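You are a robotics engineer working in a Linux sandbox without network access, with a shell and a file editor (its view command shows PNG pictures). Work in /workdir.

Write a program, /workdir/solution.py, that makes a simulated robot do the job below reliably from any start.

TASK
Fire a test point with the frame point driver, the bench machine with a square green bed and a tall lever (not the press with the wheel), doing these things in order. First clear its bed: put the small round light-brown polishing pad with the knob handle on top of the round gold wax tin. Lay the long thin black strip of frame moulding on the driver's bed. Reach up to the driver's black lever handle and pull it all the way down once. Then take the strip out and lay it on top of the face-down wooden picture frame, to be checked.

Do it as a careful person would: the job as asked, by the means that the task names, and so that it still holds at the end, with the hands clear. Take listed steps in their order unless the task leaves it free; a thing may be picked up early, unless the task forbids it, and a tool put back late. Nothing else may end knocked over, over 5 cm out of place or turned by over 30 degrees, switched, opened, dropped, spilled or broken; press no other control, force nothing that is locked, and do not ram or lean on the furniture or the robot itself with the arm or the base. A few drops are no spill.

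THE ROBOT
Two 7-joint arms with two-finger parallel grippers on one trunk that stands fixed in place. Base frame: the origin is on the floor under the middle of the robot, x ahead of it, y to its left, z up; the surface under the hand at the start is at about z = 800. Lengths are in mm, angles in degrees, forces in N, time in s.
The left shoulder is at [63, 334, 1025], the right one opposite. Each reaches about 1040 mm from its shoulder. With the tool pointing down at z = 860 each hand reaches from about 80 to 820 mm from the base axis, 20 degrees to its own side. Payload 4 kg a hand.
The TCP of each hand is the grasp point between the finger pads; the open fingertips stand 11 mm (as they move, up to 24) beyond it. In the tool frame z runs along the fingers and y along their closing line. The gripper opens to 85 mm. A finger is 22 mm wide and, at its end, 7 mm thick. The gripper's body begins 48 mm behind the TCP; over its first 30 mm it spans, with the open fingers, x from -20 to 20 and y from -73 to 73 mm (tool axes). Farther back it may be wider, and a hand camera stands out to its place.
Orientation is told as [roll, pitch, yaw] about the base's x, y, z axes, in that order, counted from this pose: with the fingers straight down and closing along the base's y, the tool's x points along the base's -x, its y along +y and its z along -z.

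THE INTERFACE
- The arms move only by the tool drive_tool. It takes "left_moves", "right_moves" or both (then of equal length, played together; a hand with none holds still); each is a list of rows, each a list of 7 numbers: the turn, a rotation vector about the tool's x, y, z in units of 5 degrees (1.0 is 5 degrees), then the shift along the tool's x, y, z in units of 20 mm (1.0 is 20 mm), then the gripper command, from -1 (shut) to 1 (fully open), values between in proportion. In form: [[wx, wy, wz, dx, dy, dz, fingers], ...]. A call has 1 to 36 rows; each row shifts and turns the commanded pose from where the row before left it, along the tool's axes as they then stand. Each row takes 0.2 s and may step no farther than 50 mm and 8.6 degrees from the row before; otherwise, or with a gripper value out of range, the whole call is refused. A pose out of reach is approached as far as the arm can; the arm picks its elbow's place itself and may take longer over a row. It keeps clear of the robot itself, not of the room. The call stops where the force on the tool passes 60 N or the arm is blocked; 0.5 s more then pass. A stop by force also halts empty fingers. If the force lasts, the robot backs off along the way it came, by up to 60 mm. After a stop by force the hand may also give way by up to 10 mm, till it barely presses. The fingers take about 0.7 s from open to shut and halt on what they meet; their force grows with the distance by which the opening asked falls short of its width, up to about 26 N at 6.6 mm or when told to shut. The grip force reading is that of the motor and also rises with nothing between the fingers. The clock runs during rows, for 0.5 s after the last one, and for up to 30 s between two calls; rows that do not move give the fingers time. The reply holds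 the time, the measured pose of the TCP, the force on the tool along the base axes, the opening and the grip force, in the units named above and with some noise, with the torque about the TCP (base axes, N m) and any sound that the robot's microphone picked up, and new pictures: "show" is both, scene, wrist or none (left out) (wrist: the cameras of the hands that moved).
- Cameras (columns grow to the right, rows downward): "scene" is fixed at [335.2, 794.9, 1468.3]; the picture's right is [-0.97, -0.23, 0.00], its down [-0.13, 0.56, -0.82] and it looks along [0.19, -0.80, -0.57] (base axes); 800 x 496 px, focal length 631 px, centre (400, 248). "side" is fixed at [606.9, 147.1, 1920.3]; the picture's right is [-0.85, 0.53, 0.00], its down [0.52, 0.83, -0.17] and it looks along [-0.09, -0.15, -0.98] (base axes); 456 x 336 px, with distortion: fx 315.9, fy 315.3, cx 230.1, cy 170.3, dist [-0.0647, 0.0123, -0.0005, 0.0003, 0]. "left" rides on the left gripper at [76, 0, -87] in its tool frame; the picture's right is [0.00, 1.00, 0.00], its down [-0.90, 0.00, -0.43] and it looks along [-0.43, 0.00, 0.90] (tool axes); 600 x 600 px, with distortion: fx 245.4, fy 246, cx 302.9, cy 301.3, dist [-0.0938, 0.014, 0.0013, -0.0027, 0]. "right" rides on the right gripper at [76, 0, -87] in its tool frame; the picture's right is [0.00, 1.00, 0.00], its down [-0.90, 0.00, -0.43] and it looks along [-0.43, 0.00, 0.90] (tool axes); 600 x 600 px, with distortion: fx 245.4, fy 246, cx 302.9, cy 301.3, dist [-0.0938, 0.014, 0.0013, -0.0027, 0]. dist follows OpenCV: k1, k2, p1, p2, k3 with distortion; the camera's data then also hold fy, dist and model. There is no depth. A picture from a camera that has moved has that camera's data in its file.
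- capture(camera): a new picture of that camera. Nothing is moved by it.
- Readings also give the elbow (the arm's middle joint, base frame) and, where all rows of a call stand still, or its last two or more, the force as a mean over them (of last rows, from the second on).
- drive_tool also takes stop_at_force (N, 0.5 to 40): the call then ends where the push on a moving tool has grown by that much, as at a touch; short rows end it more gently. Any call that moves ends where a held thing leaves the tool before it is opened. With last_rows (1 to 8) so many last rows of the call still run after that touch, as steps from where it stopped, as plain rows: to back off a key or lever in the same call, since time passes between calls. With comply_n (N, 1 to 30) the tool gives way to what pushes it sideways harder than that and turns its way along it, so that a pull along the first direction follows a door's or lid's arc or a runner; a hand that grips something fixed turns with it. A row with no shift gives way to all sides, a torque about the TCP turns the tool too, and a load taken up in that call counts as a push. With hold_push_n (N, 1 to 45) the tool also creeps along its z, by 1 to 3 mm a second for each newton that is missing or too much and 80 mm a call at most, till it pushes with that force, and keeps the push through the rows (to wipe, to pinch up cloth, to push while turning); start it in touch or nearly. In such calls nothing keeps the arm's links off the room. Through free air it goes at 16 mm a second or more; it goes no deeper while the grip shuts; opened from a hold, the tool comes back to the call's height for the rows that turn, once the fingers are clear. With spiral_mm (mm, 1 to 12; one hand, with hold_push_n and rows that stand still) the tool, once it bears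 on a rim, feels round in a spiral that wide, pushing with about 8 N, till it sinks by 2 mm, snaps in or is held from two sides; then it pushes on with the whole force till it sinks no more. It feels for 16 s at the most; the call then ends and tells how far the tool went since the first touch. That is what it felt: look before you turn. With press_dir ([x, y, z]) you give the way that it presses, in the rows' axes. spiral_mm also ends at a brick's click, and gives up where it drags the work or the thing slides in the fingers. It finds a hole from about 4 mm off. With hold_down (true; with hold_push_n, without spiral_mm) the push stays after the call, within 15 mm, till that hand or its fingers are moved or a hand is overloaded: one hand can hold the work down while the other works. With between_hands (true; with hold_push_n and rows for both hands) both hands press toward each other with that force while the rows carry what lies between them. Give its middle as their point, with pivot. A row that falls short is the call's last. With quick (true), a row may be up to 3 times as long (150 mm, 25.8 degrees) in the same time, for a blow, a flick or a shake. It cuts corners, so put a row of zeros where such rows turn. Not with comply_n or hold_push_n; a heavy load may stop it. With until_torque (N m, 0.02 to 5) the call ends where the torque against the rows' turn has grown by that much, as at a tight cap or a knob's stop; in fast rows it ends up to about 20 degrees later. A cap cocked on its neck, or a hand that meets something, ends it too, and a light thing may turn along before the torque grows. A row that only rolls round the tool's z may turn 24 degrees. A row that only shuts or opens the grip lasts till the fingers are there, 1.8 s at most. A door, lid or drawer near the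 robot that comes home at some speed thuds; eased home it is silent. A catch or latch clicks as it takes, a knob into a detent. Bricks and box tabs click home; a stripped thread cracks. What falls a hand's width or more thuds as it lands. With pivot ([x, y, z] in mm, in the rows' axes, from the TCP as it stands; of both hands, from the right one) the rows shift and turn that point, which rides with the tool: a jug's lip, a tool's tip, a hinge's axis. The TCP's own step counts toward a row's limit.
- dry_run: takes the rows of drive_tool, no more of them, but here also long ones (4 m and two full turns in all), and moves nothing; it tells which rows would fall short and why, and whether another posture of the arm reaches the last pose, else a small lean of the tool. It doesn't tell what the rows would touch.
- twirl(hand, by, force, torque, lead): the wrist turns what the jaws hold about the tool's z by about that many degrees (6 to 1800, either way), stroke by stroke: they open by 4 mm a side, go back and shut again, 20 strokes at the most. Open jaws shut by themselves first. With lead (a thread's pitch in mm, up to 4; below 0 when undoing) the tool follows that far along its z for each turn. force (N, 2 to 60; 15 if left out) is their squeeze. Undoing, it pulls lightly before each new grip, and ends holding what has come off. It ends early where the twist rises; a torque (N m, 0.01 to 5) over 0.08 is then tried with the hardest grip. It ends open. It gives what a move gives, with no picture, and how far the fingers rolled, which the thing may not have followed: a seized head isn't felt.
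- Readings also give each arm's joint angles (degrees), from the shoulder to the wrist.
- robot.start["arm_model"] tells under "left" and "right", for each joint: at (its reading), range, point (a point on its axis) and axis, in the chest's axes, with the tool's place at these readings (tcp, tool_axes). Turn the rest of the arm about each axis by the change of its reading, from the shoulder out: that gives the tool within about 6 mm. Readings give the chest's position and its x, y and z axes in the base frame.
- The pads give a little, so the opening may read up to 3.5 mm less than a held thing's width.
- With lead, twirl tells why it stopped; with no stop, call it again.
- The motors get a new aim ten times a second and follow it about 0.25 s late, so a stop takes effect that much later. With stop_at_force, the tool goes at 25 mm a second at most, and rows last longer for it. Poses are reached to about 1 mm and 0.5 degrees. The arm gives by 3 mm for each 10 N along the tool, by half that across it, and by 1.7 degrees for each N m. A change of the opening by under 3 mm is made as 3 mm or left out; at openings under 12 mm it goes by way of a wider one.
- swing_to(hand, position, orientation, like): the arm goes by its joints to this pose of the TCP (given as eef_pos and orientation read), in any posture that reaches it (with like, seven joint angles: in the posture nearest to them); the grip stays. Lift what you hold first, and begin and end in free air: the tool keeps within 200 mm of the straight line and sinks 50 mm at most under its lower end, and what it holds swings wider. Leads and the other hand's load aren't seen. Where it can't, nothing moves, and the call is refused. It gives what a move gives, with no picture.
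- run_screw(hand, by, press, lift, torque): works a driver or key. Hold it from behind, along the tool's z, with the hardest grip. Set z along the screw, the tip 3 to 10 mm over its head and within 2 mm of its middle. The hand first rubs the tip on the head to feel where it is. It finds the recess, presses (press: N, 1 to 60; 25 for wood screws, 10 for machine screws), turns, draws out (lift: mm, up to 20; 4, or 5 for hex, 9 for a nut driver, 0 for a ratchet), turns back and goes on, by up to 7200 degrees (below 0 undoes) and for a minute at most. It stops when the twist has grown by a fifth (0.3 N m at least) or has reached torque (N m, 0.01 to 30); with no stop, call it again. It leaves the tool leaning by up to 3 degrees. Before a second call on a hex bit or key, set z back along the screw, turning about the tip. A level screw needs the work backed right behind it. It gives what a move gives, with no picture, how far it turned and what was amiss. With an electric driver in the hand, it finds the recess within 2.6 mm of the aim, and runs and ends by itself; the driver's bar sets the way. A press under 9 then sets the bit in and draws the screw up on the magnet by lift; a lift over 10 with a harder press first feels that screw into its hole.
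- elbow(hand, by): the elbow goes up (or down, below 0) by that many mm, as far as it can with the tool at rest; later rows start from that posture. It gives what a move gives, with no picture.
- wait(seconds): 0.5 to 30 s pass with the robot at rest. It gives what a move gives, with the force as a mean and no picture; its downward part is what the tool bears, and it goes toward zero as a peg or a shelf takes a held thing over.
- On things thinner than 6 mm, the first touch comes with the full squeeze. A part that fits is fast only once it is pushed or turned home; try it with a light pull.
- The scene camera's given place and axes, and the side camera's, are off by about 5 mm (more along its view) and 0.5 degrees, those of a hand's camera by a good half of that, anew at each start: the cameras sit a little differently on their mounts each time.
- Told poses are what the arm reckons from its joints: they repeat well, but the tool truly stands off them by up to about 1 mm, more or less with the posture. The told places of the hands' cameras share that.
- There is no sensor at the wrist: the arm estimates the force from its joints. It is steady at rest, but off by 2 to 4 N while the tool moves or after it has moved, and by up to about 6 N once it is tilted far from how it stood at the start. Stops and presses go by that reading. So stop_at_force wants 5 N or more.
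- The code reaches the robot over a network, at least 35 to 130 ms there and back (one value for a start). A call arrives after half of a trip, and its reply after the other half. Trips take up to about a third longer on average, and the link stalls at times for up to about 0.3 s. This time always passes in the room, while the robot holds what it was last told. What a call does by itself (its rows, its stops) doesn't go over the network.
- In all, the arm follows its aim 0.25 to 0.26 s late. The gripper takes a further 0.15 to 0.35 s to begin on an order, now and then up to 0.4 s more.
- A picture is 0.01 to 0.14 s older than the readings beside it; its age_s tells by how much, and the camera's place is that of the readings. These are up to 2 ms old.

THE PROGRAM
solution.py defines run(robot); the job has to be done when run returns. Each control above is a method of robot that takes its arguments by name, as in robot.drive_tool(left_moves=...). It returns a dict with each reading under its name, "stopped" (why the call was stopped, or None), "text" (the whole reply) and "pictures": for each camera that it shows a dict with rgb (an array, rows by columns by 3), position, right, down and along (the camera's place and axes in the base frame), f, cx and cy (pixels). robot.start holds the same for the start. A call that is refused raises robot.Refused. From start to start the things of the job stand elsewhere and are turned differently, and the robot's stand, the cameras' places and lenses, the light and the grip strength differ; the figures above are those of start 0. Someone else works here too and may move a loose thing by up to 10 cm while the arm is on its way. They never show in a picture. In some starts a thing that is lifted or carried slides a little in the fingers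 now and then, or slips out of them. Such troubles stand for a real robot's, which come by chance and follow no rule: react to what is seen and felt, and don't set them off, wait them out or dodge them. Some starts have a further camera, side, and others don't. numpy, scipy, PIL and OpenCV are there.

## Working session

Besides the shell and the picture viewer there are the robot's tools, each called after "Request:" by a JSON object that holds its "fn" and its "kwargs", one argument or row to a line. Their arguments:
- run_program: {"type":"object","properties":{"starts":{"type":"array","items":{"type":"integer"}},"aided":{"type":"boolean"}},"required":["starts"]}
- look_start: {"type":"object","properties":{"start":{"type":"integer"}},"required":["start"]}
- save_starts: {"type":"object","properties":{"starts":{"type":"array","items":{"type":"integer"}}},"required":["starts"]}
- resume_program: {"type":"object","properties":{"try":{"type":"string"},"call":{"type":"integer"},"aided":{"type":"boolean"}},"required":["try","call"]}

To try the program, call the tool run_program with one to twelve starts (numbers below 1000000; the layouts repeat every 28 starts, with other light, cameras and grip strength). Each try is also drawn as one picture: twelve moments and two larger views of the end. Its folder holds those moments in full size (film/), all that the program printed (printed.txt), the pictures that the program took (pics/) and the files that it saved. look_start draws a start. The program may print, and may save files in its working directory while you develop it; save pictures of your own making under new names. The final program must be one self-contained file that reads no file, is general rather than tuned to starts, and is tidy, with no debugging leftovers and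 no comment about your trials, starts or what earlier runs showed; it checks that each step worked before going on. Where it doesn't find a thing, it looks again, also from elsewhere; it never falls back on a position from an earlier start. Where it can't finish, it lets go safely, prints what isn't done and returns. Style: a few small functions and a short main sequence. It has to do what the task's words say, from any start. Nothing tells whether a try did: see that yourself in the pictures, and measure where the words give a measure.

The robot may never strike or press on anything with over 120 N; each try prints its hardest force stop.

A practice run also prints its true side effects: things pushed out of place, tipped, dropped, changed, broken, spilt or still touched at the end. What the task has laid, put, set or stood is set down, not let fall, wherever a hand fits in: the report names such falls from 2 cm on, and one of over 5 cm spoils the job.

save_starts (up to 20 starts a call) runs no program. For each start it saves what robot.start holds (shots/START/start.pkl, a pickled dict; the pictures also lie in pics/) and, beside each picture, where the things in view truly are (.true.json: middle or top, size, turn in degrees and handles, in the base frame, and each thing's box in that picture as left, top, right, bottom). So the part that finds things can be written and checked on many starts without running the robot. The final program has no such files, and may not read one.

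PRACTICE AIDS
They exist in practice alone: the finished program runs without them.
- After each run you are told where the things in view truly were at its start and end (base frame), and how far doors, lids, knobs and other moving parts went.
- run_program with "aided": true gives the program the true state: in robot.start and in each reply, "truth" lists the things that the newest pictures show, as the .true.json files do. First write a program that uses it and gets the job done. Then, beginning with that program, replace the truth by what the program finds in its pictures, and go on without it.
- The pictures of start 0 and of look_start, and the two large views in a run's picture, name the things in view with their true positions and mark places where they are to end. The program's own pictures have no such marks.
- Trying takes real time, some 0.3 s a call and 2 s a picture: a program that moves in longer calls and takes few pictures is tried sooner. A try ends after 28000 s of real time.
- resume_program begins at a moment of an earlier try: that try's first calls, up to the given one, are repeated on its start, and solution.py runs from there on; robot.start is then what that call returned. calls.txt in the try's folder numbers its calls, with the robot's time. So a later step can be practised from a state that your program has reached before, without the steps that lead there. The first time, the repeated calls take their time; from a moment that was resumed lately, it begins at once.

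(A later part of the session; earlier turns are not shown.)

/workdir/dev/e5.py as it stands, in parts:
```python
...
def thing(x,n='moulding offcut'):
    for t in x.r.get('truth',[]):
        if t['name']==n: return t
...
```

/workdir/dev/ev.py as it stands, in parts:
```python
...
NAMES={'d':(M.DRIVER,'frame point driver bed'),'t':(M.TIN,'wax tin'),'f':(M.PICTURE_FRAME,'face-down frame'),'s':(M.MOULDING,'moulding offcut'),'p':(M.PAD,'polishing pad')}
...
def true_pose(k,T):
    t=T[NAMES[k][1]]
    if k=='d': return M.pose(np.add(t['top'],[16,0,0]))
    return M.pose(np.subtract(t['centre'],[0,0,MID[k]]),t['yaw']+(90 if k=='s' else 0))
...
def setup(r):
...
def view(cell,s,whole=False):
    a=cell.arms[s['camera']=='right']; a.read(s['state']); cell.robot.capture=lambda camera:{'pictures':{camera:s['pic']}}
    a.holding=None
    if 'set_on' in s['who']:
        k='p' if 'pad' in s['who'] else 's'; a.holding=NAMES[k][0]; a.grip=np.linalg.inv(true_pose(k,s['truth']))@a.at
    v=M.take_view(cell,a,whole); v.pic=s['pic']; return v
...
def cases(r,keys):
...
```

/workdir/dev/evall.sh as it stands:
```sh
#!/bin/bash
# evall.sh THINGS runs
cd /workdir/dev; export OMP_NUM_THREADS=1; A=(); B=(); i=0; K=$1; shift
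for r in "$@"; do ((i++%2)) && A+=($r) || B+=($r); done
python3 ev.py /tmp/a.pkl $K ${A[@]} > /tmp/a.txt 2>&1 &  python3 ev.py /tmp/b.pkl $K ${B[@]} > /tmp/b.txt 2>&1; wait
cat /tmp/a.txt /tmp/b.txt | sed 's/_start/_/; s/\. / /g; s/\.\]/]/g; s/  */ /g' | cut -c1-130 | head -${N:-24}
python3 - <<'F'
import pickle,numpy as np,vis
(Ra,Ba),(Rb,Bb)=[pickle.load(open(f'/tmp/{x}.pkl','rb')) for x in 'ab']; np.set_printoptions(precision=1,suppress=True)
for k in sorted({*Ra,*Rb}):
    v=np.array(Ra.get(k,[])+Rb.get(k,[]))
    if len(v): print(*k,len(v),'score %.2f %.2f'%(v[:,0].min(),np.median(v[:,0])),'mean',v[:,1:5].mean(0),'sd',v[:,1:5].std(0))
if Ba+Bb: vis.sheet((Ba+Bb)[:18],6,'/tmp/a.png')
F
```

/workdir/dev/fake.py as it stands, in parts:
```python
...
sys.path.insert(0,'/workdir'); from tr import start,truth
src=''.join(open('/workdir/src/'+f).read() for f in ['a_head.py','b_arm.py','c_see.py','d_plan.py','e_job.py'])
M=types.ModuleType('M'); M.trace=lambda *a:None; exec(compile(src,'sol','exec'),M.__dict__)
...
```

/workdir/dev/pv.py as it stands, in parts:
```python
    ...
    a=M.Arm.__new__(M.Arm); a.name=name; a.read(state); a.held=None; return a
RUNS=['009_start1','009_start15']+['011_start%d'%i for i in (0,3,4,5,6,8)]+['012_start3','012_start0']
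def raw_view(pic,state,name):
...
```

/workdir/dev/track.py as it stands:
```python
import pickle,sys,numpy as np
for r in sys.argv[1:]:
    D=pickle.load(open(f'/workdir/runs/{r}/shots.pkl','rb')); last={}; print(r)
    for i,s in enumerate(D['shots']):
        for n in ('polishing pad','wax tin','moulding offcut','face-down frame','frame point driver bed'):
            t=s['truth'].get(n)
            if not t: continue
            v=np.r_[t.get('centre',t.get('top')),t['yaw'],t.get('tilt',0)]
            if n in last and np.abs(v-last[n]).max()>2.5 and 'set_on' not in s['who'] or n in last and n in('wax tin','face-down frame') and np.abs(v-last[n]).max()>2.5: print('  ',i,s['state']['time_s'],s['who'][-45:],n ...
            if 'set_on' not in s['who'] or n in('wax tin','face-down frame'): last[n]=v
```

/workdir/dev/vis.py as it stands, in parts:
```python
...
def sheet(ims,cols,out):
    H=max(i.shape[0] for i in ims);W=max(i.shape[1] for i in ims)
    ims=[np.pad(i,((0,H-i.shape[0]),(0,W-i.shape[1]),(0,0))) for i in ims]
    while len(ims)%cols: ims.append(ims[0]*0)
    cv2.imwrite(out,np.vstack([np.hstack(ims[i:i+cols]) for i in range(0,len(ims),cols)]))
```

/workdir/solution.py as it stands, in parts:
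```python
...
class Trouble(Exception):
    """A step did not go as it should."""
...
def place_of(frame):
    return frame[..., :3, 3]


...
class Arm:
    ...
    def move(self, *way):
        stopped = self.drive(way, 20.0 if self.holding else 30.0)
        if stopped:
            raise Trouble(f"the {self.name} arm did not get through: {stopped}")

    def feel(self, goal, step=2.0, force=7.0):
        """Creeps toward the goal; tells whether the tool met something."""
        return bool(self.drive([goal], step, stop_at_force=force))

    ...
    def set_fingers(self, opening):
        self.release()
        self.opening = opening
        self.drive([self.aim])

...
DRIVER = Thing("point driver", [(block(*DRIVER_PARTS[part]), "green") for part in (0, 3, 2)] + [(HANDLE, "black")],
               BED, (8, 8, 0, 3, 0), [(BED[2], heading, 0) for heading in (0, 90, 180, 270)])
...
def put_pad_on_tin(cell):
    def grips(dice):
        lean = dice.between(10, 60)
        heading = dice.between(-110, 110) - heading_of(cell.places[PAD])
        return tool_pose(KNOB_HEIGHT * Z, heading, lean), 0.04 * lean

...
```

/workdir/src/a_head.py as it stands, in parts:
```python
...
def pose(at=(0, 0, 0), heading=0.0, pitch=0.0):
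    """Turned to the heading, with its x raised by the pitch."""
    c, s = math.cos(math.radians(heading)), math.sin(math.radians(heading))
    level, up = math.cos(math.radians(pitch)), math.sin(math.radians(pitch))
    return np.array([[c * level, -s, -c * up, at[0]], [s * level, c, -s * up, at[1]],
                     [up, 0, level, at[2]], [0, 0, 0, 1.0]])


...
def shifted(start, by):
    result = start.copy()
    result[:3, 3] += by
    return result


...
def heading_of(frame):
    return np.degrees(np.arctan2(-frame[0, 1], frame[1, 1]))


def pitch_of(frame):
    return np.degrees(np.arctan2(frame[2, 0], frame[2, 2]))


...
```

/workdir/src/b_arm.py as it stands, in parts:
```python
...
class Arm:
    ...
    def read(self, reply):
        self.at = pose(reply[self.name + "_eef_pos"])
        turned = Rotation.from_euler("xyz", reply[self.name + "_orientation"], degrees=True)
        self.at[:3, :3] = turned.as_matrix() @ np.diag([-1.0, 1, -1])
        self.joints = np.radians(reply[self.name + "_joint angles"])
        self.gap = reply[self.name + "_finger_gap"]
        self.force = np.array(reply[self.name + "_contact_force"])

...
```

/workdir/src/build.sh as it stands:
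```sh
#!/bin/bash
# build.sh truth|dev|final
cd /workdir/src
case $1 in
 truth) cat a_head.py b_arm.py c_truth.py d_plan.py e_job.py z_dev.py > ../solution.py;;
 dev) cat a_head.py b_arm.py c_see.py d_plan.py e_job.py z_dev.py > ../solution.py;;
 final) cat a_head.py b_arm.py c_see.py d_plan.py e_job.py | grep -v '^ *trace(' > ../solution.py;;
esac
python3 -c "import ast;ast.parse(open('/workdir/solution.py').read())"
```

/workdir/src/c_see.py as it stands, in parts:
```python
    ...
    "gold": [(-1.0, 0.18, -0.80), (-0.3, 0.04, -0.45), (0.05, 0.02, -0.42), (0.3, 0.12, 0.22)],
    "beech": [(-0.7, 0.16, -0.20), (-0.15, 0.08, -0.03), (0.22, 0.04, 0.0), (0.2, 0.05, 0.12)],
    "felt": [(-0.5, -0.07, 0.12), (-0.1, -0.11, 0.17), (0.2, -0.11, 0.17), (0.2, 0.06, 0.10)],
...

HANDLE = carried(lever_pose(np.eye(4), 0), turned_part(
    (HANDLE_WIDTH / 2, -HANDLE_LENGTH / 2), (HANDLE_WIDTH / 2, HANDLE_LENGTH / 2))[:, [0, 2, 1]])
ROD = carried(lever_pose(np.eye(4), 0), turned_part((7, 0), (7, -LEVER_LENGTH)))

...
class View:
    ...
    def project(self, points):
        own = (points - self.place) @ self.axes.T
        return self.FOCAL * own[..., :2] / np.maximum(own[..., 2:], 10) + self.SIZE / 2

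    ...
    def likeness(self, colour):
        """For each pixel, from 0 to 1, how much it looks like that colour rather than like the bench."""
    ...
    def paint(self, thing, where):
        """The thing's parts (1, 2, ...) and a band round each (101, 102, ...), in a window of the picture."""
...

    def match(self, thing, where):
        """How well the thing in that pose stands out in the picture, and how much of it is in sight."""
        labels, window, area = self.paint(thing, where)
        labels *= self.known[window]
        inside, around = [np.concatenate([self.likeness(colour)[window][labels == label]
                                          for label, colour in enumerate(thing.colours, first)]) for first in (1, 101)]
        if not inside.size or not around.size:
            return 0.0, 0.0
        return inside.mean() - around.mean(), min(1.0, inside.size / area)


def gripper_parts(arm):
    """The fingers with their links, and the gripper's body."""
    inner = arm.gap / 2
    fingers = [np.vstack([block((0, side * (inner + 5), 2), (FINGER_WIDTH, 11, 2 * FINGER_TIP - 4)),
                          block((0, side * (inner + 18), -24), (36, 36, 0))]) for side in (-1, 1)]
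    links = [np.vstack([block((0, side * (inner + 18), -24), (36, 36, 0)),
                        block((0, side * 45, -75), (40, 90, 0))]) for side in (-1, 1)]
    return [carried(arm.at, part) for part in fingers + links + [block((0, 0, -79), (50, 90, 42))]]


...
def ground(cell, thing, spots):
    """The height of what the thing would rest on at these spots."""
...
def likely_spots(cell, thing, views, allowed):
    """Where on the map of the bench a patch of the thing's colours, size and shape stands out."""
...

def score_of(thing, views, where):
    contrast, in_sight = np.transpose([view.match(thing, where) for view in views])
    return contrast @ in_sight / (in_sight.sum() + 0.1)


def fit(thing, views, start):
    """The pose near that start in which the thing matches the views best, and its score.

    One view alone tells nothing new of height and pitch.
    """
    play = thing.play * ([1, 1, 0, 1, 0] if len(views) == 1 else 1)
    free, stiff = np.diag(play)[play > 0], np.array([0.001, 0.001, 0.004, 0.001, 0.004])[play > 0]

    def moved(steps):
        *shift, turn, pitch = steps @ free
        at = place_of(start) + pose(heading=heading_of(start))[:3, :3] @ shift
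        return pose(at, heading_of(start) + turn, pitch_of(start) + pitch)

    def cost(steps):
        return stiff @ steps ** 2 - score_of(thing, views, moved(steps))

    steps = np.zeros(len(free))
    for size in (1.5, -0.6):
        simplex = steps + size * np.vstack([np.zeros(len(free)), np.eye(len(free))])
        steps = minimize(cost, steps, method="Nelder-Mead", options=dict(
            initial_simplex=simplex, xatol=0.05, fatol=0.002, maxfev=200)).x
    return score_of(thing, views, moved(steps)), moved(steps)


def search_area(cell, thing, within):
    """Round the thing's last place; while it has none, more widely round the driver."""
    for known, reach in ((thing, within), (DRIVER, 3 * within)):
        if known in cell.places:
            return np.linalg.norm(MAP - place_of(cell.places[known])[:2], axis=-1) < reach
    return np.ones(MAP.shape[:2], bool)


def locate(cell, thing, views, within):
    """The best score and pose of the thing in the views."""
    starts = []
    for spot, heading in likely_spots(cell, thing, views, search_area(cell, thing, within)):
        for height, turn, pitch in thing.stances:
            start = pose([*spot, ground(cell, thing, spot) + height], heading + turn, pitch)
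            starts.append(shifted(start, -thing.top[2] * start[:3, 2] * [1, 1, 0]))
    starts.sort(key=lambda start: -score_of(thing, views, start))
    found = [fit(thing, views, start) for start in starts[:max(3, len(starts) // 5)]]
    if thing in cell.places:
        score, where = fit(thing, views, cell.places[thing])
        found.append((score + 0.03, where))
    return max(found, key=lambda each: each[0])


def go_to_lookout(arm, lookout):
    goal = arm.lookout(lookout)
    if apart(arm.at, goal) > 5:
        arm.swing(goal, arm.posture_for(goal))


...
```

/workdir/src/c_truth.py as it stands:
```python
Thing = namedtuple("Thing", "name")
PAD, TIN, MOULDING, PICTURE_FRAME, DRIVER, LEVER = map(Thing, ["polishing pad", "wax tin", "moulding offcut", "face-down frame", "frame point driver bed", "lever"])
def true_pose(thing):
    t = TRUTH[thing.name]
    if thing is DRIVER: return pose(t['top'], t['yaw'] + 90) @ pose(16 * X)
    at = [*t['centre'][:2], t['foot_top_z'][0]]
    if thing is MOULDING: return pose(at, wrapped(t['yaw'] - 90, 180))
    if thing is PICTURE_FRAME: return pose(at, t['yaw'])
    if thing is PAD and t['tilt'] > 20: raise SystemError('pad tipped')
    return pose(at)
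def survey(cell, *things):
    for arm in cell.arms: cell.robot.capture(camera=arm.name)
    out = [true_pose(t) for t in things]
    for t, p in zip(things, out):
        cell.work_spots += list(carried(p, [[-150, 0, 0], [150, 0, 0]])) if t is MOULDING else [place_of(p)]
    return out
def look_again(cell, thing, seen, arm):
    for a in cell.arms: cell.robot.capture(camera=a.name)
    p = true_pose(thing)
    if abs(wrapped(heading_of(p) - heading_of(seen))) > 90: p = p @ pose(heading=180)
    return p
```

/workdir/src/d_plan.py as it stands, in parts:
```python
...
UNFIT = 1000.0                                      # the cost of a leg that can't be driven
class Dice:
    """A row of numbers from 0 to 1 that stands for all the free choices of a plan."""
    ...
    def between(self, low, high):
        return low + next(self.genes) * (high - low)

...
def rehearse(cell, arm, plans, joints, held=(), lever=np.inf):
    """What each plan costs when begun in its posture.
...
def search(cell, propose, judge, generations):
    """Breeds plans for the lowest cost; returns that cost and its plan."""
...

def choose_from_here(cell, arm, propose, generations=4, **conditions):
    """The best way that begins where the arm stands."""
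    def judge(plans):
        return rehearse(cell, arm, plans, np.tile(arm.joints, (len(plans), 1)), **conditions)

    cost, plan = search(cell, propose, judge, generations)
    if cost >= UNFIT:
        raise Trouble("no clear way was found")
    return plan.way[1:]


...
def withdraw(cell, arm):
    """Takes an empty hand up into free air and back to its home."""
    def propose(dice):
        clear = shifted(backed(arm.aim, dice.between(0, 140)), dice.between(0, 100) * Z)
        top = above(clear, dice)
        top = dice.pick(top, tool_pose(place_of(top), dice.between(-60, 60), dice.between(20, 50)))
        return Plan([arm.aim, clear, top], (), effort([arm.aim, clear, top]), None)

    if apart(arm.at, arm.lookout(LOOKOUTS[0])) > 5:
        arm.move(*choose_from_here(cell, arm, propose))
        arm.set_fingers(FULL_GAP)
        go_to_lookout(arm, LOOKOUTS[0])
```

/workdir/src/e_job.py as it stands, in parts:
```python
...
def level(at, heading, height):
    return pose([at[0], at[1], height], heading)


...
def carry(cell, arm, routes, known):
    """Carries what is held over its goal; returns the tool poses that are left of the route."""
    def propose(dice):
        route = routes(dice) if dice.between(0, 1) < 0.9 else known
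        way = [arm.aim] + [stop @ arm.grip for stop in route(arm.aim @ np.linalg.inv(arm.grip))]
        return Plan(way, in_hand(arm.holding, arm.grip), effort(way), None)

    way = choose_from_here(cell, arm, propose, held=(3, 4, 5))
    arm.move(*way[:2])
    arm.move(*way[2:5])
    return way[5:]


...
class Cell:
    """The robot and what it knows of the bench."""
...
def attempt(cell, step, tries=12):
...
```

View /tmp/a.png

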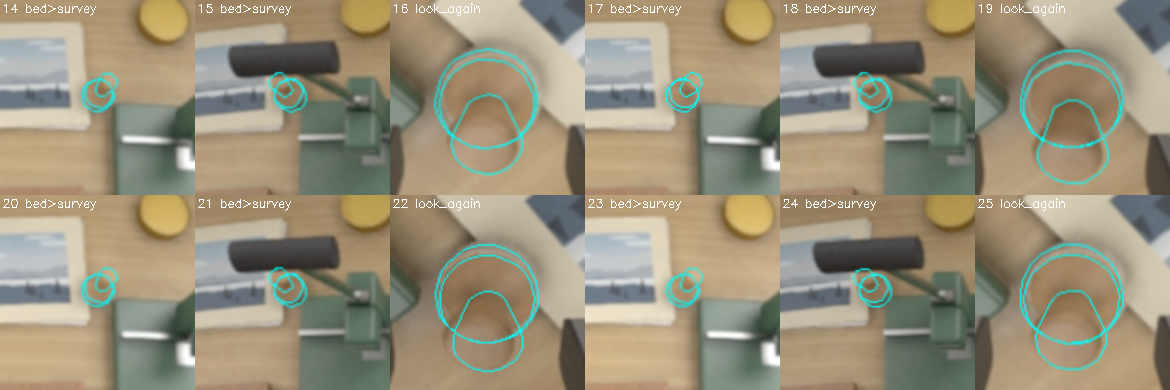

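```bash
cd /workdir/dev; python3 - <<'E'
import ev,cv2,numpy as np,vis
M=ev.M; ims=[]
for r,idx in (('017_start16',(14,16)),('012_start0',(38,39,24)),('012_start3',(36,))):
    D,cell=ev.setup(r); S=D['shots']
    for i in idx:
        s=S[i]; T=s['truth']; cell.places={ev.NAMES[j][0]:ev.true_pose(j,T) for j in 'dtf'}; v=ev.view(cell,s); w=ev.true_pose('p',T)
        c=v.project(w[:3,3]+20*M.Z); half=int(300*60/np.linalg.norm(v.place-w[:3,3]))
        cut=lambda a:cv2.resize(cv2.getRectSubPix(a.astype(np.float32),(2*half,2*half),tuple(map(float,c))),(190,190),interpolation=cv2.INTER_CUBIC)
        col=cut(v.colours); a=np.dstack([128+col[...,2]*500,128+col[...,0]*200,128+col[...,1]*900])
        cc=col+cell.arms[s['camera']=='right'].wood; g=cc[...,0]-(cc[...,1]+cc[...,2])/3; im=np.exp(np.dstack([g+cc[...,2],g,g+cc[...,1]]))*1.3
        lk=np.dstack([cut(v.likeness('felt')),cut(v.likeness('wood')*2)*0,cut(v.likeness('beech'))])*255
        ims.append(np.vstack([im,a,lk]).clip(0,255).astype(np.uint8)); print(r,i,'%.2f'%M.fit(M.PAD,[v],w)[0])
vis.sheet(ims,6,'/tmp/a.png')
E
```

```text
017_start16 14 0.31
017_start16 16 0.40
012_start0 38 0.11
012_start0 39 0.10
012_start0 24 0.66
012_start3 36 0.33
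```

View /tmp/a.png

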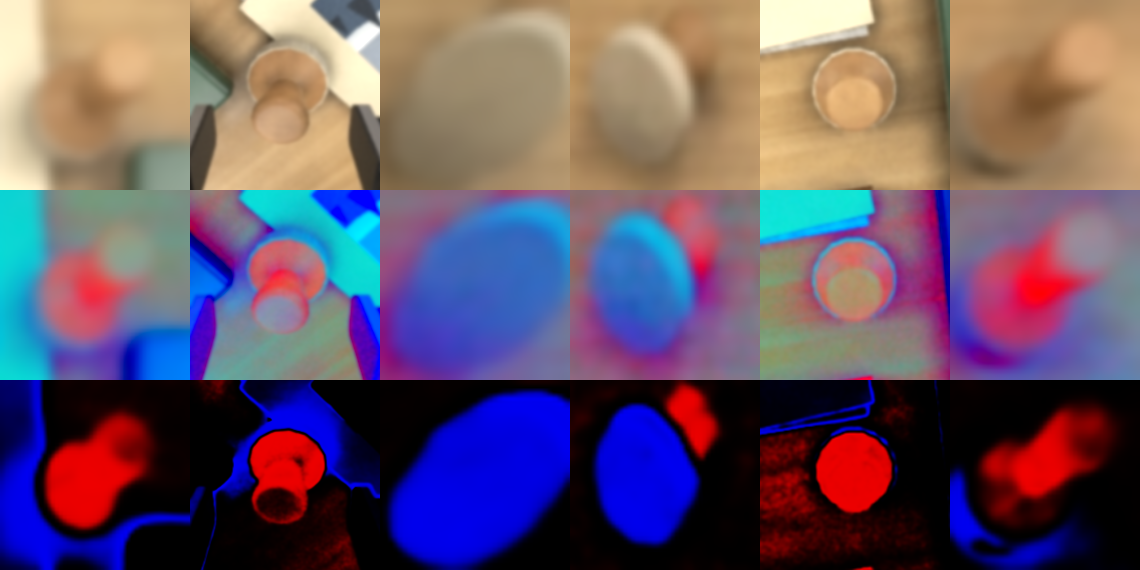

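```bash
cd /workdir; python3 - <<'E'
def sub(f,a,b):
    p='/workdir/src/'+f; s=open(p).read(); assert s.count(a)==1,(f,a,s.count(a)); open(p,'w').write(s.replace(a,b))
sub('c_see.py','''        labels, window, area = self.paint(thing, where)
        labels *= self.known[window]
        inside, around = [np.concatenate([self.likeness(colour)[window][labels == label]
                                          for label, colour in enumerate(thing.colours, first)]) for first in (1, 101)]
        if not inside.size or not around.size:
            return 0.0, 0.0
        return inside.mean() - around.mean(), min(1.0, inside.size / area)
''','''        labels, window, area = self.paint(thing, where)
        labels *= self.known[window]

        def contrast(parts):
            inside, around = [np.concatenate([[]] + [self.likeness(colour)[window][labels == first + part]
                                                     for part, colour in parts]) for first in (1, 101)]
            return (inside.mean() - around.mean(), inside.size) if inside.size and around.size else (0.0, 0)

        own, own_size = contrast([each for each in enumerate(thing.colours) if each[1] not in COMMON])
        common, common_size = contrast([each for each in enumerate(thing.colours) if each[1] in COMMON])
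        return own + max(own, 0) * common * common_size / (own_size + common_size + 1), min(1.0, own_size / area)
''')
sub('c_see.py','''}

HANDLE =''','''}
COMMON = {"felt"}           # paper has it too: it counts only together with a thing's other colours

HANDLE =''')
E
cd dev; echo 017_start16 >> runs.txt; ./evall.sh p $(cat runs.txt); sed -i 's/(0.22, 0.04, 0.0), (0.2, 0.05, 0.12)/(0.22, 0.04, 0.02), (0.2, 0.05, 0.17)/' ../src/c_see.py;  ./evall.sh p $(cat runs.txt)
```

```text
WRONG 012_3 37 p far z800 0.38 [14 6 -5] 0 pitch -105 tilt 0 [ 670 -157 800]
WRONG 012_3 45 p far z800 0.4 [12 13 -5] 0 pitch -105 tilt 0 [ 665 -207 800]
WRONG 017_16 15 p far z804 0.47 [ 4 -6 -9] 0 pitch -105 tilt 10 [638 23 804]
WRONG 011_6 9 p far z822 0.46 [-7 10 -5] 0 pitch -105 tilt 0 [ 479 -223 822]
WRONG 011_6 13 p far z822 0.46 [-8 9 -5] 0 pitch -105 tilt 0 [ 480 -222 822]
WRONG 012_0 30 p far z803 0.48 [-2 -3 -8] 0 pitch -105 tilt 9 [721 21 803]
WRONG 012_0 39 p far tip 0.48 [ 72 -141 -0] 0 pitch -105 tilt 105 [ 798 -286 795]
WRONG 015_27 13 p near z822 0.85 [-12 7 0] 0 pitch 0 tilt 0 [ 453 -371 822]
WRONG 015_27 15 p far z822 0.53 [ 2 10 -5] 0 pitch -105 tilt 0 [ 474 -381 822]
WRONG 015_27 17 p far z822 0.45 [-210 112 -27] 0 pitch -105 tilt 0 [ 474 -381 822]
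p far tip 1 score 0.44 0.44 mean [ 0.6  3.8 -0.5  0. ] sd [0. 0. 0. 0.]
p far z800 2 score 0.45 0.50 mean [2.  4.4 0.  0. ] sd [0.4 4.3 0.  0. ]
p far z803 1 score 0.48 0.48 mean [ 5.5  0.7 -3.   0. ] sd [0. 0. 0. 0.]
p far z813 16 score 0.45 0.56 mean [ 4.3 -0.7  0.   0. ] sd [2.1 1.7 0.  0. ]
p far z822 18 score 0.55 0.59 mean [1.4 0.7 0.  0. ] sd [1.6 2.  0.  0. ]
p near z800 4 score 0.57 0.61 mean [-0.9  0.4  0.   0. ] sd [0.6 0.3 0.  0. ]
p near z803 3 score 0.67 0.76 mean [-2.7  1.2  0.   0. ] sd [1.2 0.8 0.  0. ]
p near z804 1 score 0.57 0.57 mean [-0.8 -1.   0.   0. ] sd [0. 0. 0. 0.]
p near z822 16 score 0.68 0.82 mean [-0.8 -0.2  0.   0. ] sd [0.6 0.7 0.  0. ]
WRONG 012_3 37 p far z800 0.38 [16 5 -5] 0 pitch -105 tilt 0 [ 670 -157 800]
WRONG 012_3 45 p far z800 0.38 [11 13 -5] 0 pitch -105 tilt 0 [ 665 -207 800]
WRONG 017_16 15 p far z804 0.47 [ 5 -5 -9] 0 pitch -105 tilt 10 [638 23 804]
WRONG 011_6 9 p far z822 0.46 [-7 10 -5] 0 pitch -105 tilt 0 [ 479 -223 822]
WRONG 012_0 30 p far z803 0.49 [-2 -2 -8] 0 pitch -105 tilt 9 [721 21 803]
WRONG 012_0 39 p far tip 0.49 [ 73 -141 -0] 0 pitch -105 tilt 105 [ 798 -286 795]
WRONG 015_27 13 p near z822 0.85 [-12 7 0] 0 pitch 0 tilt 0 [ 453 -371 822]
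WRONG 015_27 15 p far z822 0.53 [ 2 10 -5] 0 pitch -105 tilt 0 [ 474 -381 822]
WRONG 015_27 17 p far z822 0.45 [-194 100 -27] 0 pitch -105 tilt 0 [ 474 -381 822]
p far tip 1 score 0.45 0.45 mean [ 0.7  3.6 -0.5  0. ] sd [0. 0. 0. 0.]
p far z800 2 score 0.47 0.52 mean [1.7 4.4 0.  0. ] sd [0.  4.1 0.  0. ]
p far z803 1 score 0.49 0.49 mean [ 5.4  1.1 -3.   0. ] sd [0. 0. 0. 0.]
p far z813 16 score 0.47 0.57 mean [ 3.9 -0.5  0.   0. ] sd [2.2 1.7 0.  0. ]
p far z822 19 score 0.45 0.59 mean [1.4 0.9 0.  0. ] sd [1.6 2.  0.  0. ]
p near z800 4 score 0.58 0.62 mean [-0.9  0.4  0.   0. ] sd [0.7 0.3 0.  0. ]
p near z803 3 score 0.67 0.76 mean [-2.6  1.3  0.   0. ] sd [1.3 0.7 0.  0. ]
p near z804 1 score 0.61 0.61 mean [-0.8 -1.1  0.   0. ] sd [0. 0. 0. 0.]
p near z822 16 score 0.69 0.82 mean [-0.8 -0.1  0.   0. ] sd [0.6 0.8 0.  0. ]
```

```bash
cd /workdir; python3 - <<'E'
import re
def sub(f,a,b):
    p='/workdir/src/'+f; s=open(p).read(); assert s.count(a)==1,(f,a,s.count(a)); open(p,'w').write(s.replace(a,b))
p='/workdir/src/c_see.py'; s=open(p).read()
a=s.index('    def match(self'); b=s.index('def gripper_parts')
s=s[:a]+'''    def match(self, thing, where):
        """For each part, inside it and in its band: the likeness to its colour, summed, and the area in sight."""
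        labels, window, area = self.paint(thing, where)
        labels *= self.known[window]
        sums = []
        for part, colour in enumerate(thing.colours, 1):
            pixels = [self.likeness(colour)[window][labels == label] for label in (part, 100 + part)]
            sums.append([(each.sum(), each.size) for each in pixels])
        return np.array(sums) / max(area, 1)


'''+s[b:]
a=s.index('def score_of('); b=s.index('def fit(')
s=s[:a]+'''def contrast(sums):
    (inside, area), (around, band) = sums.sum(0)
    return inside / (area + 0.03) - around / (band + 0.001), area


def score_of(thing, views, where):
    """How well the thing in that pose stands out in the views."""
    sums, common = sum(view.match(thing, where) for view in views), np.isin(thing.colours, COMMON)
    (own, own_area), (rest, rest_area) = contrast(sums[~common]), contrast(sums[common])
    return own * (own_area + rest_area * (1 + max(rest, 0) ** 2)) / (own_area + rest_area + 0.06)


'''+s[b:]
a=s.index('def locate('); b=s.index('def go_to_lookout(')
s=s[:a]+'''def locate(cell, thing, views, within):
    """The best score and pose of the thing in the views. In doubt it has not moved, nor tipped."""
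    def merit(score, where):
        return score - 0.1 * (abs(pitch_of(where) - pitch_of(cell.places.get(thing, pose()))) > 45)

    starts = []
    for spot, heading in likely_spots(cell, thing, views, search_area(cell, thing, within)):
        for height, turn, pitch in thing.stances:
            start = pose([*spot, ground(cell, thing, spot) + height], heading + turn, pitch)
            starts.append(shifted(start, -thing.top[2] * start[:3, 2] * [1, 1, 0]))
    starts.sort(key=lambda start: -merit(score_of(thing, views, start), start))
    found = [fit(thing, views, start) for start in starts[:max(3, len(starts) // 5)]]
    if thing in cell.places:
        score, where = fit(thing, views, cell.places[thing])
        found.append((score + 0.03, where))
    return max(found, key=lambda each: merit(*each))


'''+s[b:]
s=s.replace('COMMON = {"felt"} ','COMMON = ["felt"] ')
open(p,'w').write(s)
E
cd dev; ./evall.sh p $(cat runs.txt)
```

```text
WRONG 012_0 39 p far tip 0.48 [ 74 -141 -0] 0 pitch -105 tilt 105 [ 798 -286 795]
WRONG 015_27 13 p near z822 0.84 [-12 7 0] 0 pitch 0 tilt 0 [ 453 -371 822]
p far tip 1 score 0.47 0.47 mean [ 0.4  3.6 -0.5  0. ] sd [0. 0. 0. 0.]
p far z800 4 score 0.34 0.41 mean [4.3 1.6 0.  0. ] sd [2.4 4.2 0.  0. ]
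p far z803 2 score 0.49 0.49 mean [ 5.9  0.4 -3.   0. ] sd [0.1 0.9 0.  0. ]
p far z804 1 score 0.58 0.58 mean [ 4.8 -1.2 -4.   0. ] sd [0. 0. 0. 0.]
p far z813 16 score 0.47 0.58 mean [ 3.8 -0.8  0.   0. ] sd [2.2 1.6 0.  0. ]
p far z822 22 score 0.42 0.57 mean [1.1 0.4 0.  0. ] sd [1.6 2.6 0.  0. ]
p near z800 4 score 0.57 0.61 mean [-1.2  0.4  0.   0. ] sd [0.9 0.3 0.  0. ]
p near z803 3 score 0.70 0.79 mean [-2.8  1.   0.   0. ] sd [1.1 0.4 0.  0. ]
p near z804 1 score 0.62 0.62 mean [-0.5 -1.3  0.   0. ] sd [0. 0. 0. 0.]
p near z822 16 score 0.68 0.80 mean [-0.8 -0.1  0.   0. ] sd [0.6 0.8 0.  0. ]
```

View /tmp/a.png

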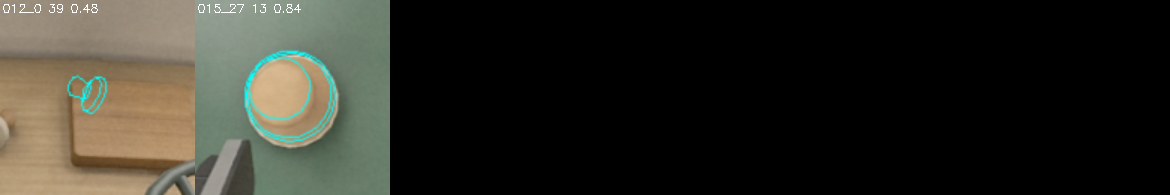

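```bash
cd /workdir; python3 - <<'E'
def sub(f,a,b):
    p='/workdir/src/'+f; s=open(p).read(); assert s.count(a)==1,(f,a,s.count(a)); open(p,'w').write(s.replace(a,b))
sub('c_see.py','''    return own * (own_area + rest_area * (1 + max(rest, 0) ** 2)) / (own_area + rest_area + 0.06)''',
'''    return (own * own_area + (own + max(rest - 0.4, 0)) * rest_area) / (own_area + rest_area + 0.06)''')
sub('c_see.py',"paper has it too: it counts only together with a thing's other colours","paper has it too: it counts only where it stands out sharply")
E
cd dev; python3 - <<'E'
import ev,numpy as np
M=ev.M
for cell,k,kind,i,vs,w,tilt in ev.cases('012_start0','p'):
    if tilt>60:
        print(i,[ (s.round(),h) for s,h in M.likely_spots(cell,M.PAD,vs,M.search_area(cell,M.PAD,200))])
        b=max((M.fit(M.PAD,vs,M.shifted(p,-25*p[:3,2]*[1,1,0])) for h in range(0,360,30) for p in [M.pose([798,-286,826],h,-105)]),key=lambda e:e[0])
        sums=sum(v.match(M.PAD,b[1]) for v in vs); print(round(b[0],2),M.heading_of(b[1]),M.contrast(sums[:1]),M.contrast(sums[1:]))
E
./evall.sh p 012_start0 017_start16 012_start3
```

```text
39 [(array([ 796., -280.]), np.int64(90)), (array([ 780., -420.]), np.int64(90)), (array([ 764., -280.]), np.int64(0)), (array([ 844., -420.]), np.int64(90)), (array([ 944., -260.]), np.int64(0)), (array([ 944., -208.]), np.int64(0))]
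0.72 -32.72142490898905 (np.float64(0.7157069305959836), np.float64(2.124652085647003)) (np.float64(0.4598576165756742), np.float64(0.31954333506750754))
p far tip 2 score 0.49 0.60 mean [ 4.2  0.8 -0.5  0. ] sd [3.5 2.2 0.  0. ]
p far z800 4 score 0.34 0.41 mean [4.4 1.6 0.  0. ] sd [2.4 4.2 0.  0. ]
p far z803 2 score 0.49 0.49 mean [ 5.6  0.3 -3.   0. ] sd [0.2 0.8 0.  0. ]
p far z804 1 score 0.58 0.58 mean [ 4.8 -1.2 -4.   0. ] sd [0. 0. 0. 0.]
p far z822 5 score 0.53 0.57 mean [0.6 1.4 0.  0. ] sd [0.9 2.1 0.  0. ]
p near z800 4 score 0.57 0.61 mean [-1.3  0.6  0.   0. ] sd [0.8 0.6 0.  0. ]
p near z803 3 score 0.70 0.79 mean [-2.8  1.   0.   0. ] sd [1.1 0.4 0.  0. ]
p near z804 1 score 0.62 0.62 mean [-0.5 -1.3  0.   0. ] sd [0. 0. 0. 0.]
p near z822 9 score 0.67 0.78 mean [-0.7 -0.4  0.   0. ] sd [0.6 0.7 0.  0. ]
```

```bash
cd /workdir; python3 - <<'E'
def sub(f,a,b):
    p='/workdir/src/'+f; s=open(p).read(); assert s.count(a)==1,(f,a,s.count(a)); open(p,'w').write(s.replace(a,b))
sub('d_plan.py','''def choose_from_here(cell, arm, propose, generations=4, **conditions):
    """The best way that begins where the arm stands."""
    def judge(plans):
        return rehearse(cell, arm, plans, np.tile(arm.joints, (len(plans), 1)), **conditions)

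    cost, plan = search(cell, propose, judge, generations)
    if cost >= UNFIT:
        raise Trouble("no clear way was found")
    return plan.way[1:]
''','''def choose_from_here(cell, arm, propose, **conditions):
    """The best way that begins where the arm stands, and whether it is clear."""
    def judge(plans):
        return rehearse(cell, arm, plans, np.tile(arm.joints, (len(plans), 1)), **conditions)

    for generations in (4, 12):
        cost, plan = search(cell, propose, judge, generations)
        if cost < UNFIT:
            break
    return plan.way[1:], cost < UNFIT
''')
sub('d_plan.py','''        arm.move(*choose_from_here(cell, arm, propose))
''','''        way, clear = choose_from_here(cell, arm, propose)
        if not clear and any(arm.feel(goal, step=5.0) for goal in way):
            raise Trouble(f"the {arm.name} arm met something on its way out")
        arm.move(*(way if clear else way[-1:]))
''')
sub('e_job.py','''    way = choose_from_here(cell, arm, propose, held=(3, 4, 5))
''','''    way, clear = choose_from_here(cell, arm, propose, held=(3, 4, 5))
    if not clear:
        raise Trouble(f"no clear way was found for the {arm.holding.name}")
''')
sub('d_plan.py','''        way, clear = choose_from_here(cell, arm, propose)
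        if not clear and any(arm.feel(goal, step=5.0) for goal in way):
            raise Trouble(f"the {arm.name} arm met something on its way out")
        arm.move(*(way if clear else way[-1:]))
''','''        way, sure = choose_from_here(cell, arm, propose)
        if sure:
            arm.move(*way)
        elif any(arm.feel(goal, step=5.0) for goal in way):
            raise Trouble(f"the {arm.name} arm met something on its way out")
''')
E
cat > src/x_tip.py <<'E'

true_set_on = set_on
def set_on(cell, arm, support, routes, known):
    global set_on
    set_on = true_set_on
    d = place_of(cell.places[DRIVER]); key = int(round((d[0] - 435) / 50)) % 4
    spot = d + [[-60, 50, 0], [170, 110, 0], [220, -80, 0], [185, -70, 0]][key]; spot[2] = [856, 834, 834, 834][key]
    def routes2(dice):
        h, t, a = dice.between(-180, 180), dice.between(-60, 60), dice.between(100, 180)
        gate = d + ([-20, np.sign(spot[1] - d[1]) * a, 0] if key else [-60, 0, 0])
        return lambda pad: [shifted(pad, 3 * Z), level(place_of(pad), heading_of(pad), 856), level(gate, heading_of(pad) + t, 856), level(spot, heading_of(pad) + t, 866),
                            pose(spot, heading_of(pad) + t) @ pose((0, 0, 0), h, -60) @ pose(heading=-h)]
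    carry(cell, arm, routes2, routes2(Dice(np.zeros(9))))
    arm.set_fingers(70)
    raise Trouble('dropped on purpose')
def real_run(robot):
    cell = Cell(robot)
    for step in (get_ready, clear_bed): print(step.__name__, attempt(cell, step, 6))
E
src/build.sh dev; cat src/x_tip.py >> solution.py
```

```text
(no output)
```

Request:
{"fn": "run_program", "kwargs": {
  "starts": [12,16,4],
  "aided": true
}}

```text
start 12: the program ran to its end; ended at 119 s after 55 calls; force stops 0; side effects: none; picture: runs/018_start12/film.png
truly, at the start (base frame, mm): polishing pad middle [360.0, -250.0, 847.0], turned 90.0 degrees; wax tin middle [730.0, -200.0, 808.0], turned 90.0 degrees; moulding offcut middle [548.0, 211.0, 808.0], turned 90.0 degrees; frame point driver bed top [419.0, -220.0, 822.0], turned -90.0 degrees; frame point driver lever middle [475.0, -220.0, 1050.0], turned to -0.0 degrees (shut 0.0, open 62.0); face-down frame middle [350.0, 50.0, 808.0], turned -88.0 degrees; frame point driver ram middle [482.0, -220.0, 863.0], slid to -0.0 (shut 0.0, open 30.0)
truly, at the end (base frame, mm): polishing pad middle [732.0, -199.0, 838.0], turned 65.0 degrees; wax tin middle [730.0, -200.0, 808.0], turned 90.0 degrees; moulding offcut middle [548.0, 211.0, 808.0], turned 90.0 degrees; frame point driver bed top [419.0, -220.0, 822.0], turned -90.0 degrees; frame point driver lever middle [475.0, -220.0, 1050.0], turned to -0.0 degrees (shut 0.0, open 62.0); face-down frame middle [350.0, 50.0, 808.0], turned -88.0 degrees; book press wheel middle [410.0, -607.0, 1024.0], turned to 0.0 degrees (shut 0.0, open 1800.0); frame point driver ram middle [482.0, -220.0, 863.0], slid to -0.0 (shut 0.0, open 30.0)
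truly, parts that move: frame point driver lever turns from 0 (shut) to 62 (open) degrees: -0 at the start, -0 to -0 on the way, -0 at the end; frame point driver ram slides from 0 (shut) to 30 (open) mm: -0 at the start, -0 to -0 on the way, -0 at the end; bag sealer arm turns from 0 (shut) to 28 (open) degrees: -0 at the start, -0 to -0 on the way, -0 at the end; book press wheel turns from 0 (shut) to 1800 (open) degrees: 0 at the start, 0 to 0 on the way, 0 at the end; book press platen slides from 0 (shut) to 60 (open) mm: -0 at the start, -0 to -0 on the way, -0 at the end
get_ready True
clear bed: dropped on purpose
clear_bed True

start 16: the program ran to its end; ended at 125 s after 55 calls; force stops 0; side effects: none; picture: runs/018_start16/film.png
truly, at the start (base frame, mm): polishing pad middle [410.0, -150.0, 847.0], turned 90.0 degrees; wax tin middle [780.0, -100.0, 808.0], turned 90.0 degrees; moulding offcut middle [598.0, 311.0, 808.0], turned 90.0 degrees; frame point driver bed top [469.0, -120.0, 822.0], turned -90.0 degrees; frame point driver lever middle [525.0, -120.0, 1050.0], turned to -0.0 degrees (shut 0.0, open 62.0); face-down frame middle [400.0, 150.0, 808.0], turned -88.0 degrees; frame point driver ram middle [532.0, -120.0, 863.0], slid to -0.0 (shut 0.0, open 30.0)
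truly, at the end (base frame, mm): polishing pad middle [779.0, -99.0, 838.0], turned -60.0 degrees; wax tin middle [780.0, -100.0, 808.0], turned 90.0 degrees; moulding offcut middle [598.0, 311.0, 808.0], turned 90.0 degrees; frame point driver bed top [469.0, -120.0, 822.0], turned -90.0 degrees; frame point driver lever middle [525.0, -120.0, 1050.0], turned to -0.0 degrees (shut 0.0, open 62.0); face-down frame middle [400.0, 150.0, 808.0], turned -88.0 degrees; book press wheel middle [460.0, -507.0, 1024.0], turned to 0.0 degrees (shut 0.0, open 1800.0)
truly, parts that move: frame point driver lever turns from 0 (shut) to 62 (open) degrees: -0 at the start, -0 to -0 on the way, -0 at the end; frame point driver ram slides from 0 (shut) to 30 (open) mm: -0 at the start, -0 to -0 on the way, -0 at the end; book press wheel turns from 0 (shut) to 1800 (open) degrees: 0 at the start, 0 to 0 on the way, 0 at the end; book press platen slides from 0 (shut) to 60 (open) mm: -0 at the start, -0 to -0 on the way, -0 at the end
get_ready True
clear bed: dropped on purpose
clear_bed True

start 4: the program ran to its end; ended at 129 s after 54 calls; force stops 0; side effects: none; picture: runs/018_start4/film.png
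truly, at the start (base frame, mm): polishing pad middle [460.0, -300.0, 847.0], turned 90.0 degrees; wax tin middle [830.0, -250.0, 808.0], turned 90.0 degrees; moulding offcut middle [648.0, 161.0, 808.0], turned 90.0 degrees; frame point driver bed top [519.0, -270.0, 822.0], turned -90.0 degrees; frame point driver lever middle [575.0, -270.0, 1050.0], turned to -0.0 degrees (shut 0.0, open 62.0); face-down frame middle [450.0, 0.0, 808.0], turned -88.0 degrees; bag sealer arm middle [524.0, 538.0, 959.0], turned to -0.0 degrees (shut 0.0, open 28.0); bag sealer power switch middle [450.0, 492.0, 870.0], turned to -7.0 degrees (shut -7.0, open 7.0); warped book middle [470.0, 280.0, 815.0], turned -90.0 degrees; bag sealer middle [530.0, 580.0, 847.0], turned -90.0 degrees; warped book middle [690.0, 280.0, 815.0], turned -86.0 degrees
truly, at the end (base frame, mm): polishing pad middle [834.0, -252.0, 838.0], turned 120.0 degrees; wax tin middle [830.0, -250.0, 808.0], turned 90.0 degrees; moulding offcut middle [648.0, 161.0, 808.0], turned 90.0 degrees; frame point driver bed top [519.0, -270.0, 822.0], turned -90.0 degrees; frame point driver lever middle [575.0, -270.0, 1050.0], turned to -0.0 degrees (shut 0.0, open 62.0); face-down frame middle [450.0, 0.0, 808.0], turned -88.0 degrees
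truly, parts that move: frame point driver lever turns from 0 (shut) to 62 (open) degrees: -0 at the start, -0 to -0 on the way, -0 at the end; bag sealer arm turns from 0 (shut) to 28 (open) degrees: -0 at the start, -0 to -0 on the way, -0 at the end; bag sealer power switch turns from -7 (shut) to 7 (open) degrees: -7 at the start, -7 to -7 on the way, -7 at the end; frame point driver ram slides from 0 (shut) to 30 (open) mm: -0 at the start, -0 to -0 on the way, -0 at the end; book press wheel turns from 0 (shut) to 1800 (open) degrees: 0 at the start, 0 to 0 on the way, 0 at the end; book press platen slides from 0 (shut) to 60 (open) mm: -0 at the start, -0 to -0 on the way, -0 at the end
get_ready True
clear bed: no clear way was found for the polishing pad
clear_bed True
```

```bash
cd /workdir; python3 dev/track.py 018_start12 018_start16 018_start4; grep -hE '^(find pol|again pol)' runs/018_start1*/log.txt | cut -c1-90
```

```text
018_start12
   14 75.8 clear_bed>survey polishing pad [383, -156, 847, 64, 0]
   18 119.2 clear_bed>survey polishing pad [732, -199, 838, 65, 0]
018_start16
   14 82.6 clear_bed>survey polishing pad [671, -10, 825, -75, 0]
   18 124.5 clear_bed>survey polishing pad [779, -99, 838, -60, 0]
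018_start4
   18 128.7 clear_bed>survey polishing pad [834, -252, 838, 120, 0]
find polishing pad 0.58 [ 359.  -250.1  822. ] 97.3 0.0
again polishing pad 0.81 [ 358.7 -250.8  822. ] 110.2 0.0
find polishing pad 0.63 [ 382.9 -156.5  822. ] 80.8 0.0
again polishing pad 0.85 [ 383.7 -155.4  822. ] 87.9 0.0
find polishing pad 0.59 [ 734.1 -201.9  813. ] 93.2 0.0
find polishing pad 0.57 [ 410.2 -149.6  822. ] 93.8 0.0
again polishing pad 0.79 [ 409.4 -150.4  822. ] 97.3 0.0
find polishing pad 0.64 [672.6 -10.  800. ] 12.2 0.0
again polishing pad 0.77 [670.1 -10.5 800. ] 17.8 0.0
find polishing pad 0.68 [780.3 -99.5 813. ] 41.3 0.0
```

```bash
cd /workdir; sed -i 's/h, -60)/h, -92)/; s/\[856, 834, 834, 834\]/[858, 838, 838, 838]/' src/x_tip.py; src/build.sh dev; sed -i 's/lean = dice.between(10, 60)/lean = dice.between(10 if set_on is true_set_on else 52, 60)/' solution.py; cat src/x_tip.py >> solution.py
```

```text
(no output)
```

Request:
{"fn": "run_program", "kwargs": {
  "starts": [12,16],
  "aided": true
}}

```text
start 12: the program ran to its end; ended at 111 s after 44 calls; force stops 0; side effects: wax pad tipped; picture: runs/019_start12/film.png
truly, at the start (base frame, mm): polishing pad middle [360.0, -250.0, 847.0], turned 90.0 degrees; wax tin middle [730.0, -200.0, 808.0], turned 90.0 degrees; moulding offcut middle [548.0, 211.0, 808.0], turned 90.0 degrees; frame point driver bed top [419.0, -220.0, 822.0], turned -90.0 degrees; frame point driver lever middle [475.0, -220.0, 1050.0], turned to -0.0 degrees (shut 0.0, open 62.0); face-down frame middle [350.0, 50.0, 808.0], turned -88.0 degrees; frame point driver ram middle [482.0, -220.0, 863.0], slid to -0.0 (shut 0.0, open 30.0)
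truly, at the end (base frame, mm): polishing pad middle [410.0, -173.0, 842.0], turned 76.0 degrees; wax tin middle [730.0, -200.0, 808.0], turned 90.0 degrees; moulding offcut middle [548.0, 211.0, 808.0], turned 90.0 degrees; frame point driver bed top [419.0, -220.0, 822.0], turned -90.0 degrees; frame point driver lever middle [475.0, -220.0, 1050.0], turned to -0.0 degrees (shut 0.0, open 62.0); face-down frame middle [350.0, 50.0, 808.0], turned -88.0 degrees; book press wheel middle [410.0, -607.0, 1024.0], turned to 0.0 degrees (shut 0.0, open 1800.0); frame point driver ram middle [482.0, -220.0, 863.0], slid to -0.0 (shut 0.0, open 30.0)
truly, parts that move: frame point driver lever turns from 0 (shut) to 62 (open) degrees: -0 at the start, -0 to -0 on the way, -0 at the end; frame point driver ram slides from 0 (shut) to 30 (open) mm: -0 at the start, -0 to -0 on the way, -0 at the end; bag sealer arm turns from 0 (shut) to 28 (open) degrees: -0 at the start, -0 to -0 on the way, -0 at the end; book press wheel turns from 0 (shut) to 1800 (open) degrees: 0 at the start, 0 to 0 on the way, 0 at the end; book press platen slides from 0 (shut) to 60 (open) mm: -0 at the start, -0 to -0 on the way, -0 at the end
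get_ready True
clear bed: dropped on purpose
clear bed: no clear way was found
clear bed: no clear way was found
clear bed: no clear way was found
clear bed: no clear way was found
clear bed: no clear way was found
clear_bed False

start 16: the program ran to its end; ended at 126 s after 54 calls; force stops 0; side effects: none; picture: runs/019_start16/film.png
truly, at the start (base frame, mm): polishing pad middle [410.0, -150.0, 847.0], turned 90.0 degrees; wax tin middle [780.0, -100.0, 808.0], turned 90.0 degrees; moulding offcut middle [598.0, 311.0, 808.0], turned 90.0 degrees; frame point driver bed top [469.0, -120.0, 822.0], turned -90.0 degrees; frame point driver lever middle [525.0, -120.0, 1050.0], turned to -0.0 degrees (shut 0.0, open 62.0); face-down frame middle [400.0, 150.0, 808.0], turned -88.0 degrees; frame point driver ram middle [532.0, -120.0, 863.0], slid to -0.0 (shut 0.0, open 30.0)
truly, at the end (base frame, mm): polishing pad middle [779.0, -98.0, 838.0], turned 103.0 degrees; wax tin middle [780.0, -100.0, 808.0], turned 90.0 degrees; moulding offcut middle [598.0, 311.0, 808.0], turned 90.0 degrees; frame point driver bed top [469.0, -120.0, 822.0], turned -90.0 degrees; frame point driver lever middle [525.0, -120.0, 1050.0], turned to -0.0 degrees (shut 0.0, open 62.0); face-down frame middle [400.0, 150.0, 808.0], turned -88.0 degrees; book press wheel middle [460.0, -507.0, 1024.0], turned to 0.0 degrees (shut 0.0, open 1800.0)
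truly, parts that move: frame point driver lever turns from 0 (shut) to 62 (open) degrees: -0 at the start, -0 to -0 on the way, -0 at the end; frame point driver ram slides from 0 (shut) to 30 (open) mm: -0 at the start, -0 to -0 on the way, -0 at the end; book press wheel turns from 0 (shut) to 1800 (open) degrees: 0 at the start, 0 to 0 on the way, 0 at the end; book press platen slides from 0 (shut) to 60 (open) mm: -0 at the start, -0 to -0 on the way, -0 at the end
get_ready True
clear bed: no clear way was found for the polishing pad
clear_bed True
```

```bash
cd /workdir; python3 dev/track.py 019_start12 019_start16; grep -hE '^(find pol|again pol)' runs/019_start1*/log.txt | cut -c1-90
```

```text
019_start12
   14 80.0 clear_bed>survey polishing pad [410, -173, 842, 76, 105]
019_start16
   18 125.1 clear_bed>survey polishing pad [779, -98, 838, 103, 0]
find polishing pad 0.58 [ 359.2 -250.4  822. ] 87.5 0.0
again polishing pad 0.73 [ 359.  -250.3  822. ] 99.6 0.0
find polishing pad 0.47 [ 386.5 -170.5  848. ] -1.4 -105.0
find polishing pad 0.51 [ 386.6 -170.8  848. ] -0.7 -105.0
find polishing pad 0.5 [ 386.5 -170.6  848. ] -1.0 -105.0
find polishing pad 0.49 [ 386.5 -170.6  848. ] -1.0 -105.0
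find polishing pad 0.49 [ 386.5 -170.7  848. ] -0.9 -105.0
find polishing pad 0.57 [ 409.9 -150.   822. ] 94.6 0.0
again polishing pad 0.76 [ 409.5 -151.   822. ] 102.6 0.0
find polishing pad 0.64 [ 409.6 -150.1  822. ] 98.4 0.0
again polishing pad 0.79 [ 409.1 -150.6  822. ] 103.6 0.0
find polishing pad 0.69 [780.3 -97.7 813. ] 127.9 0.0
```

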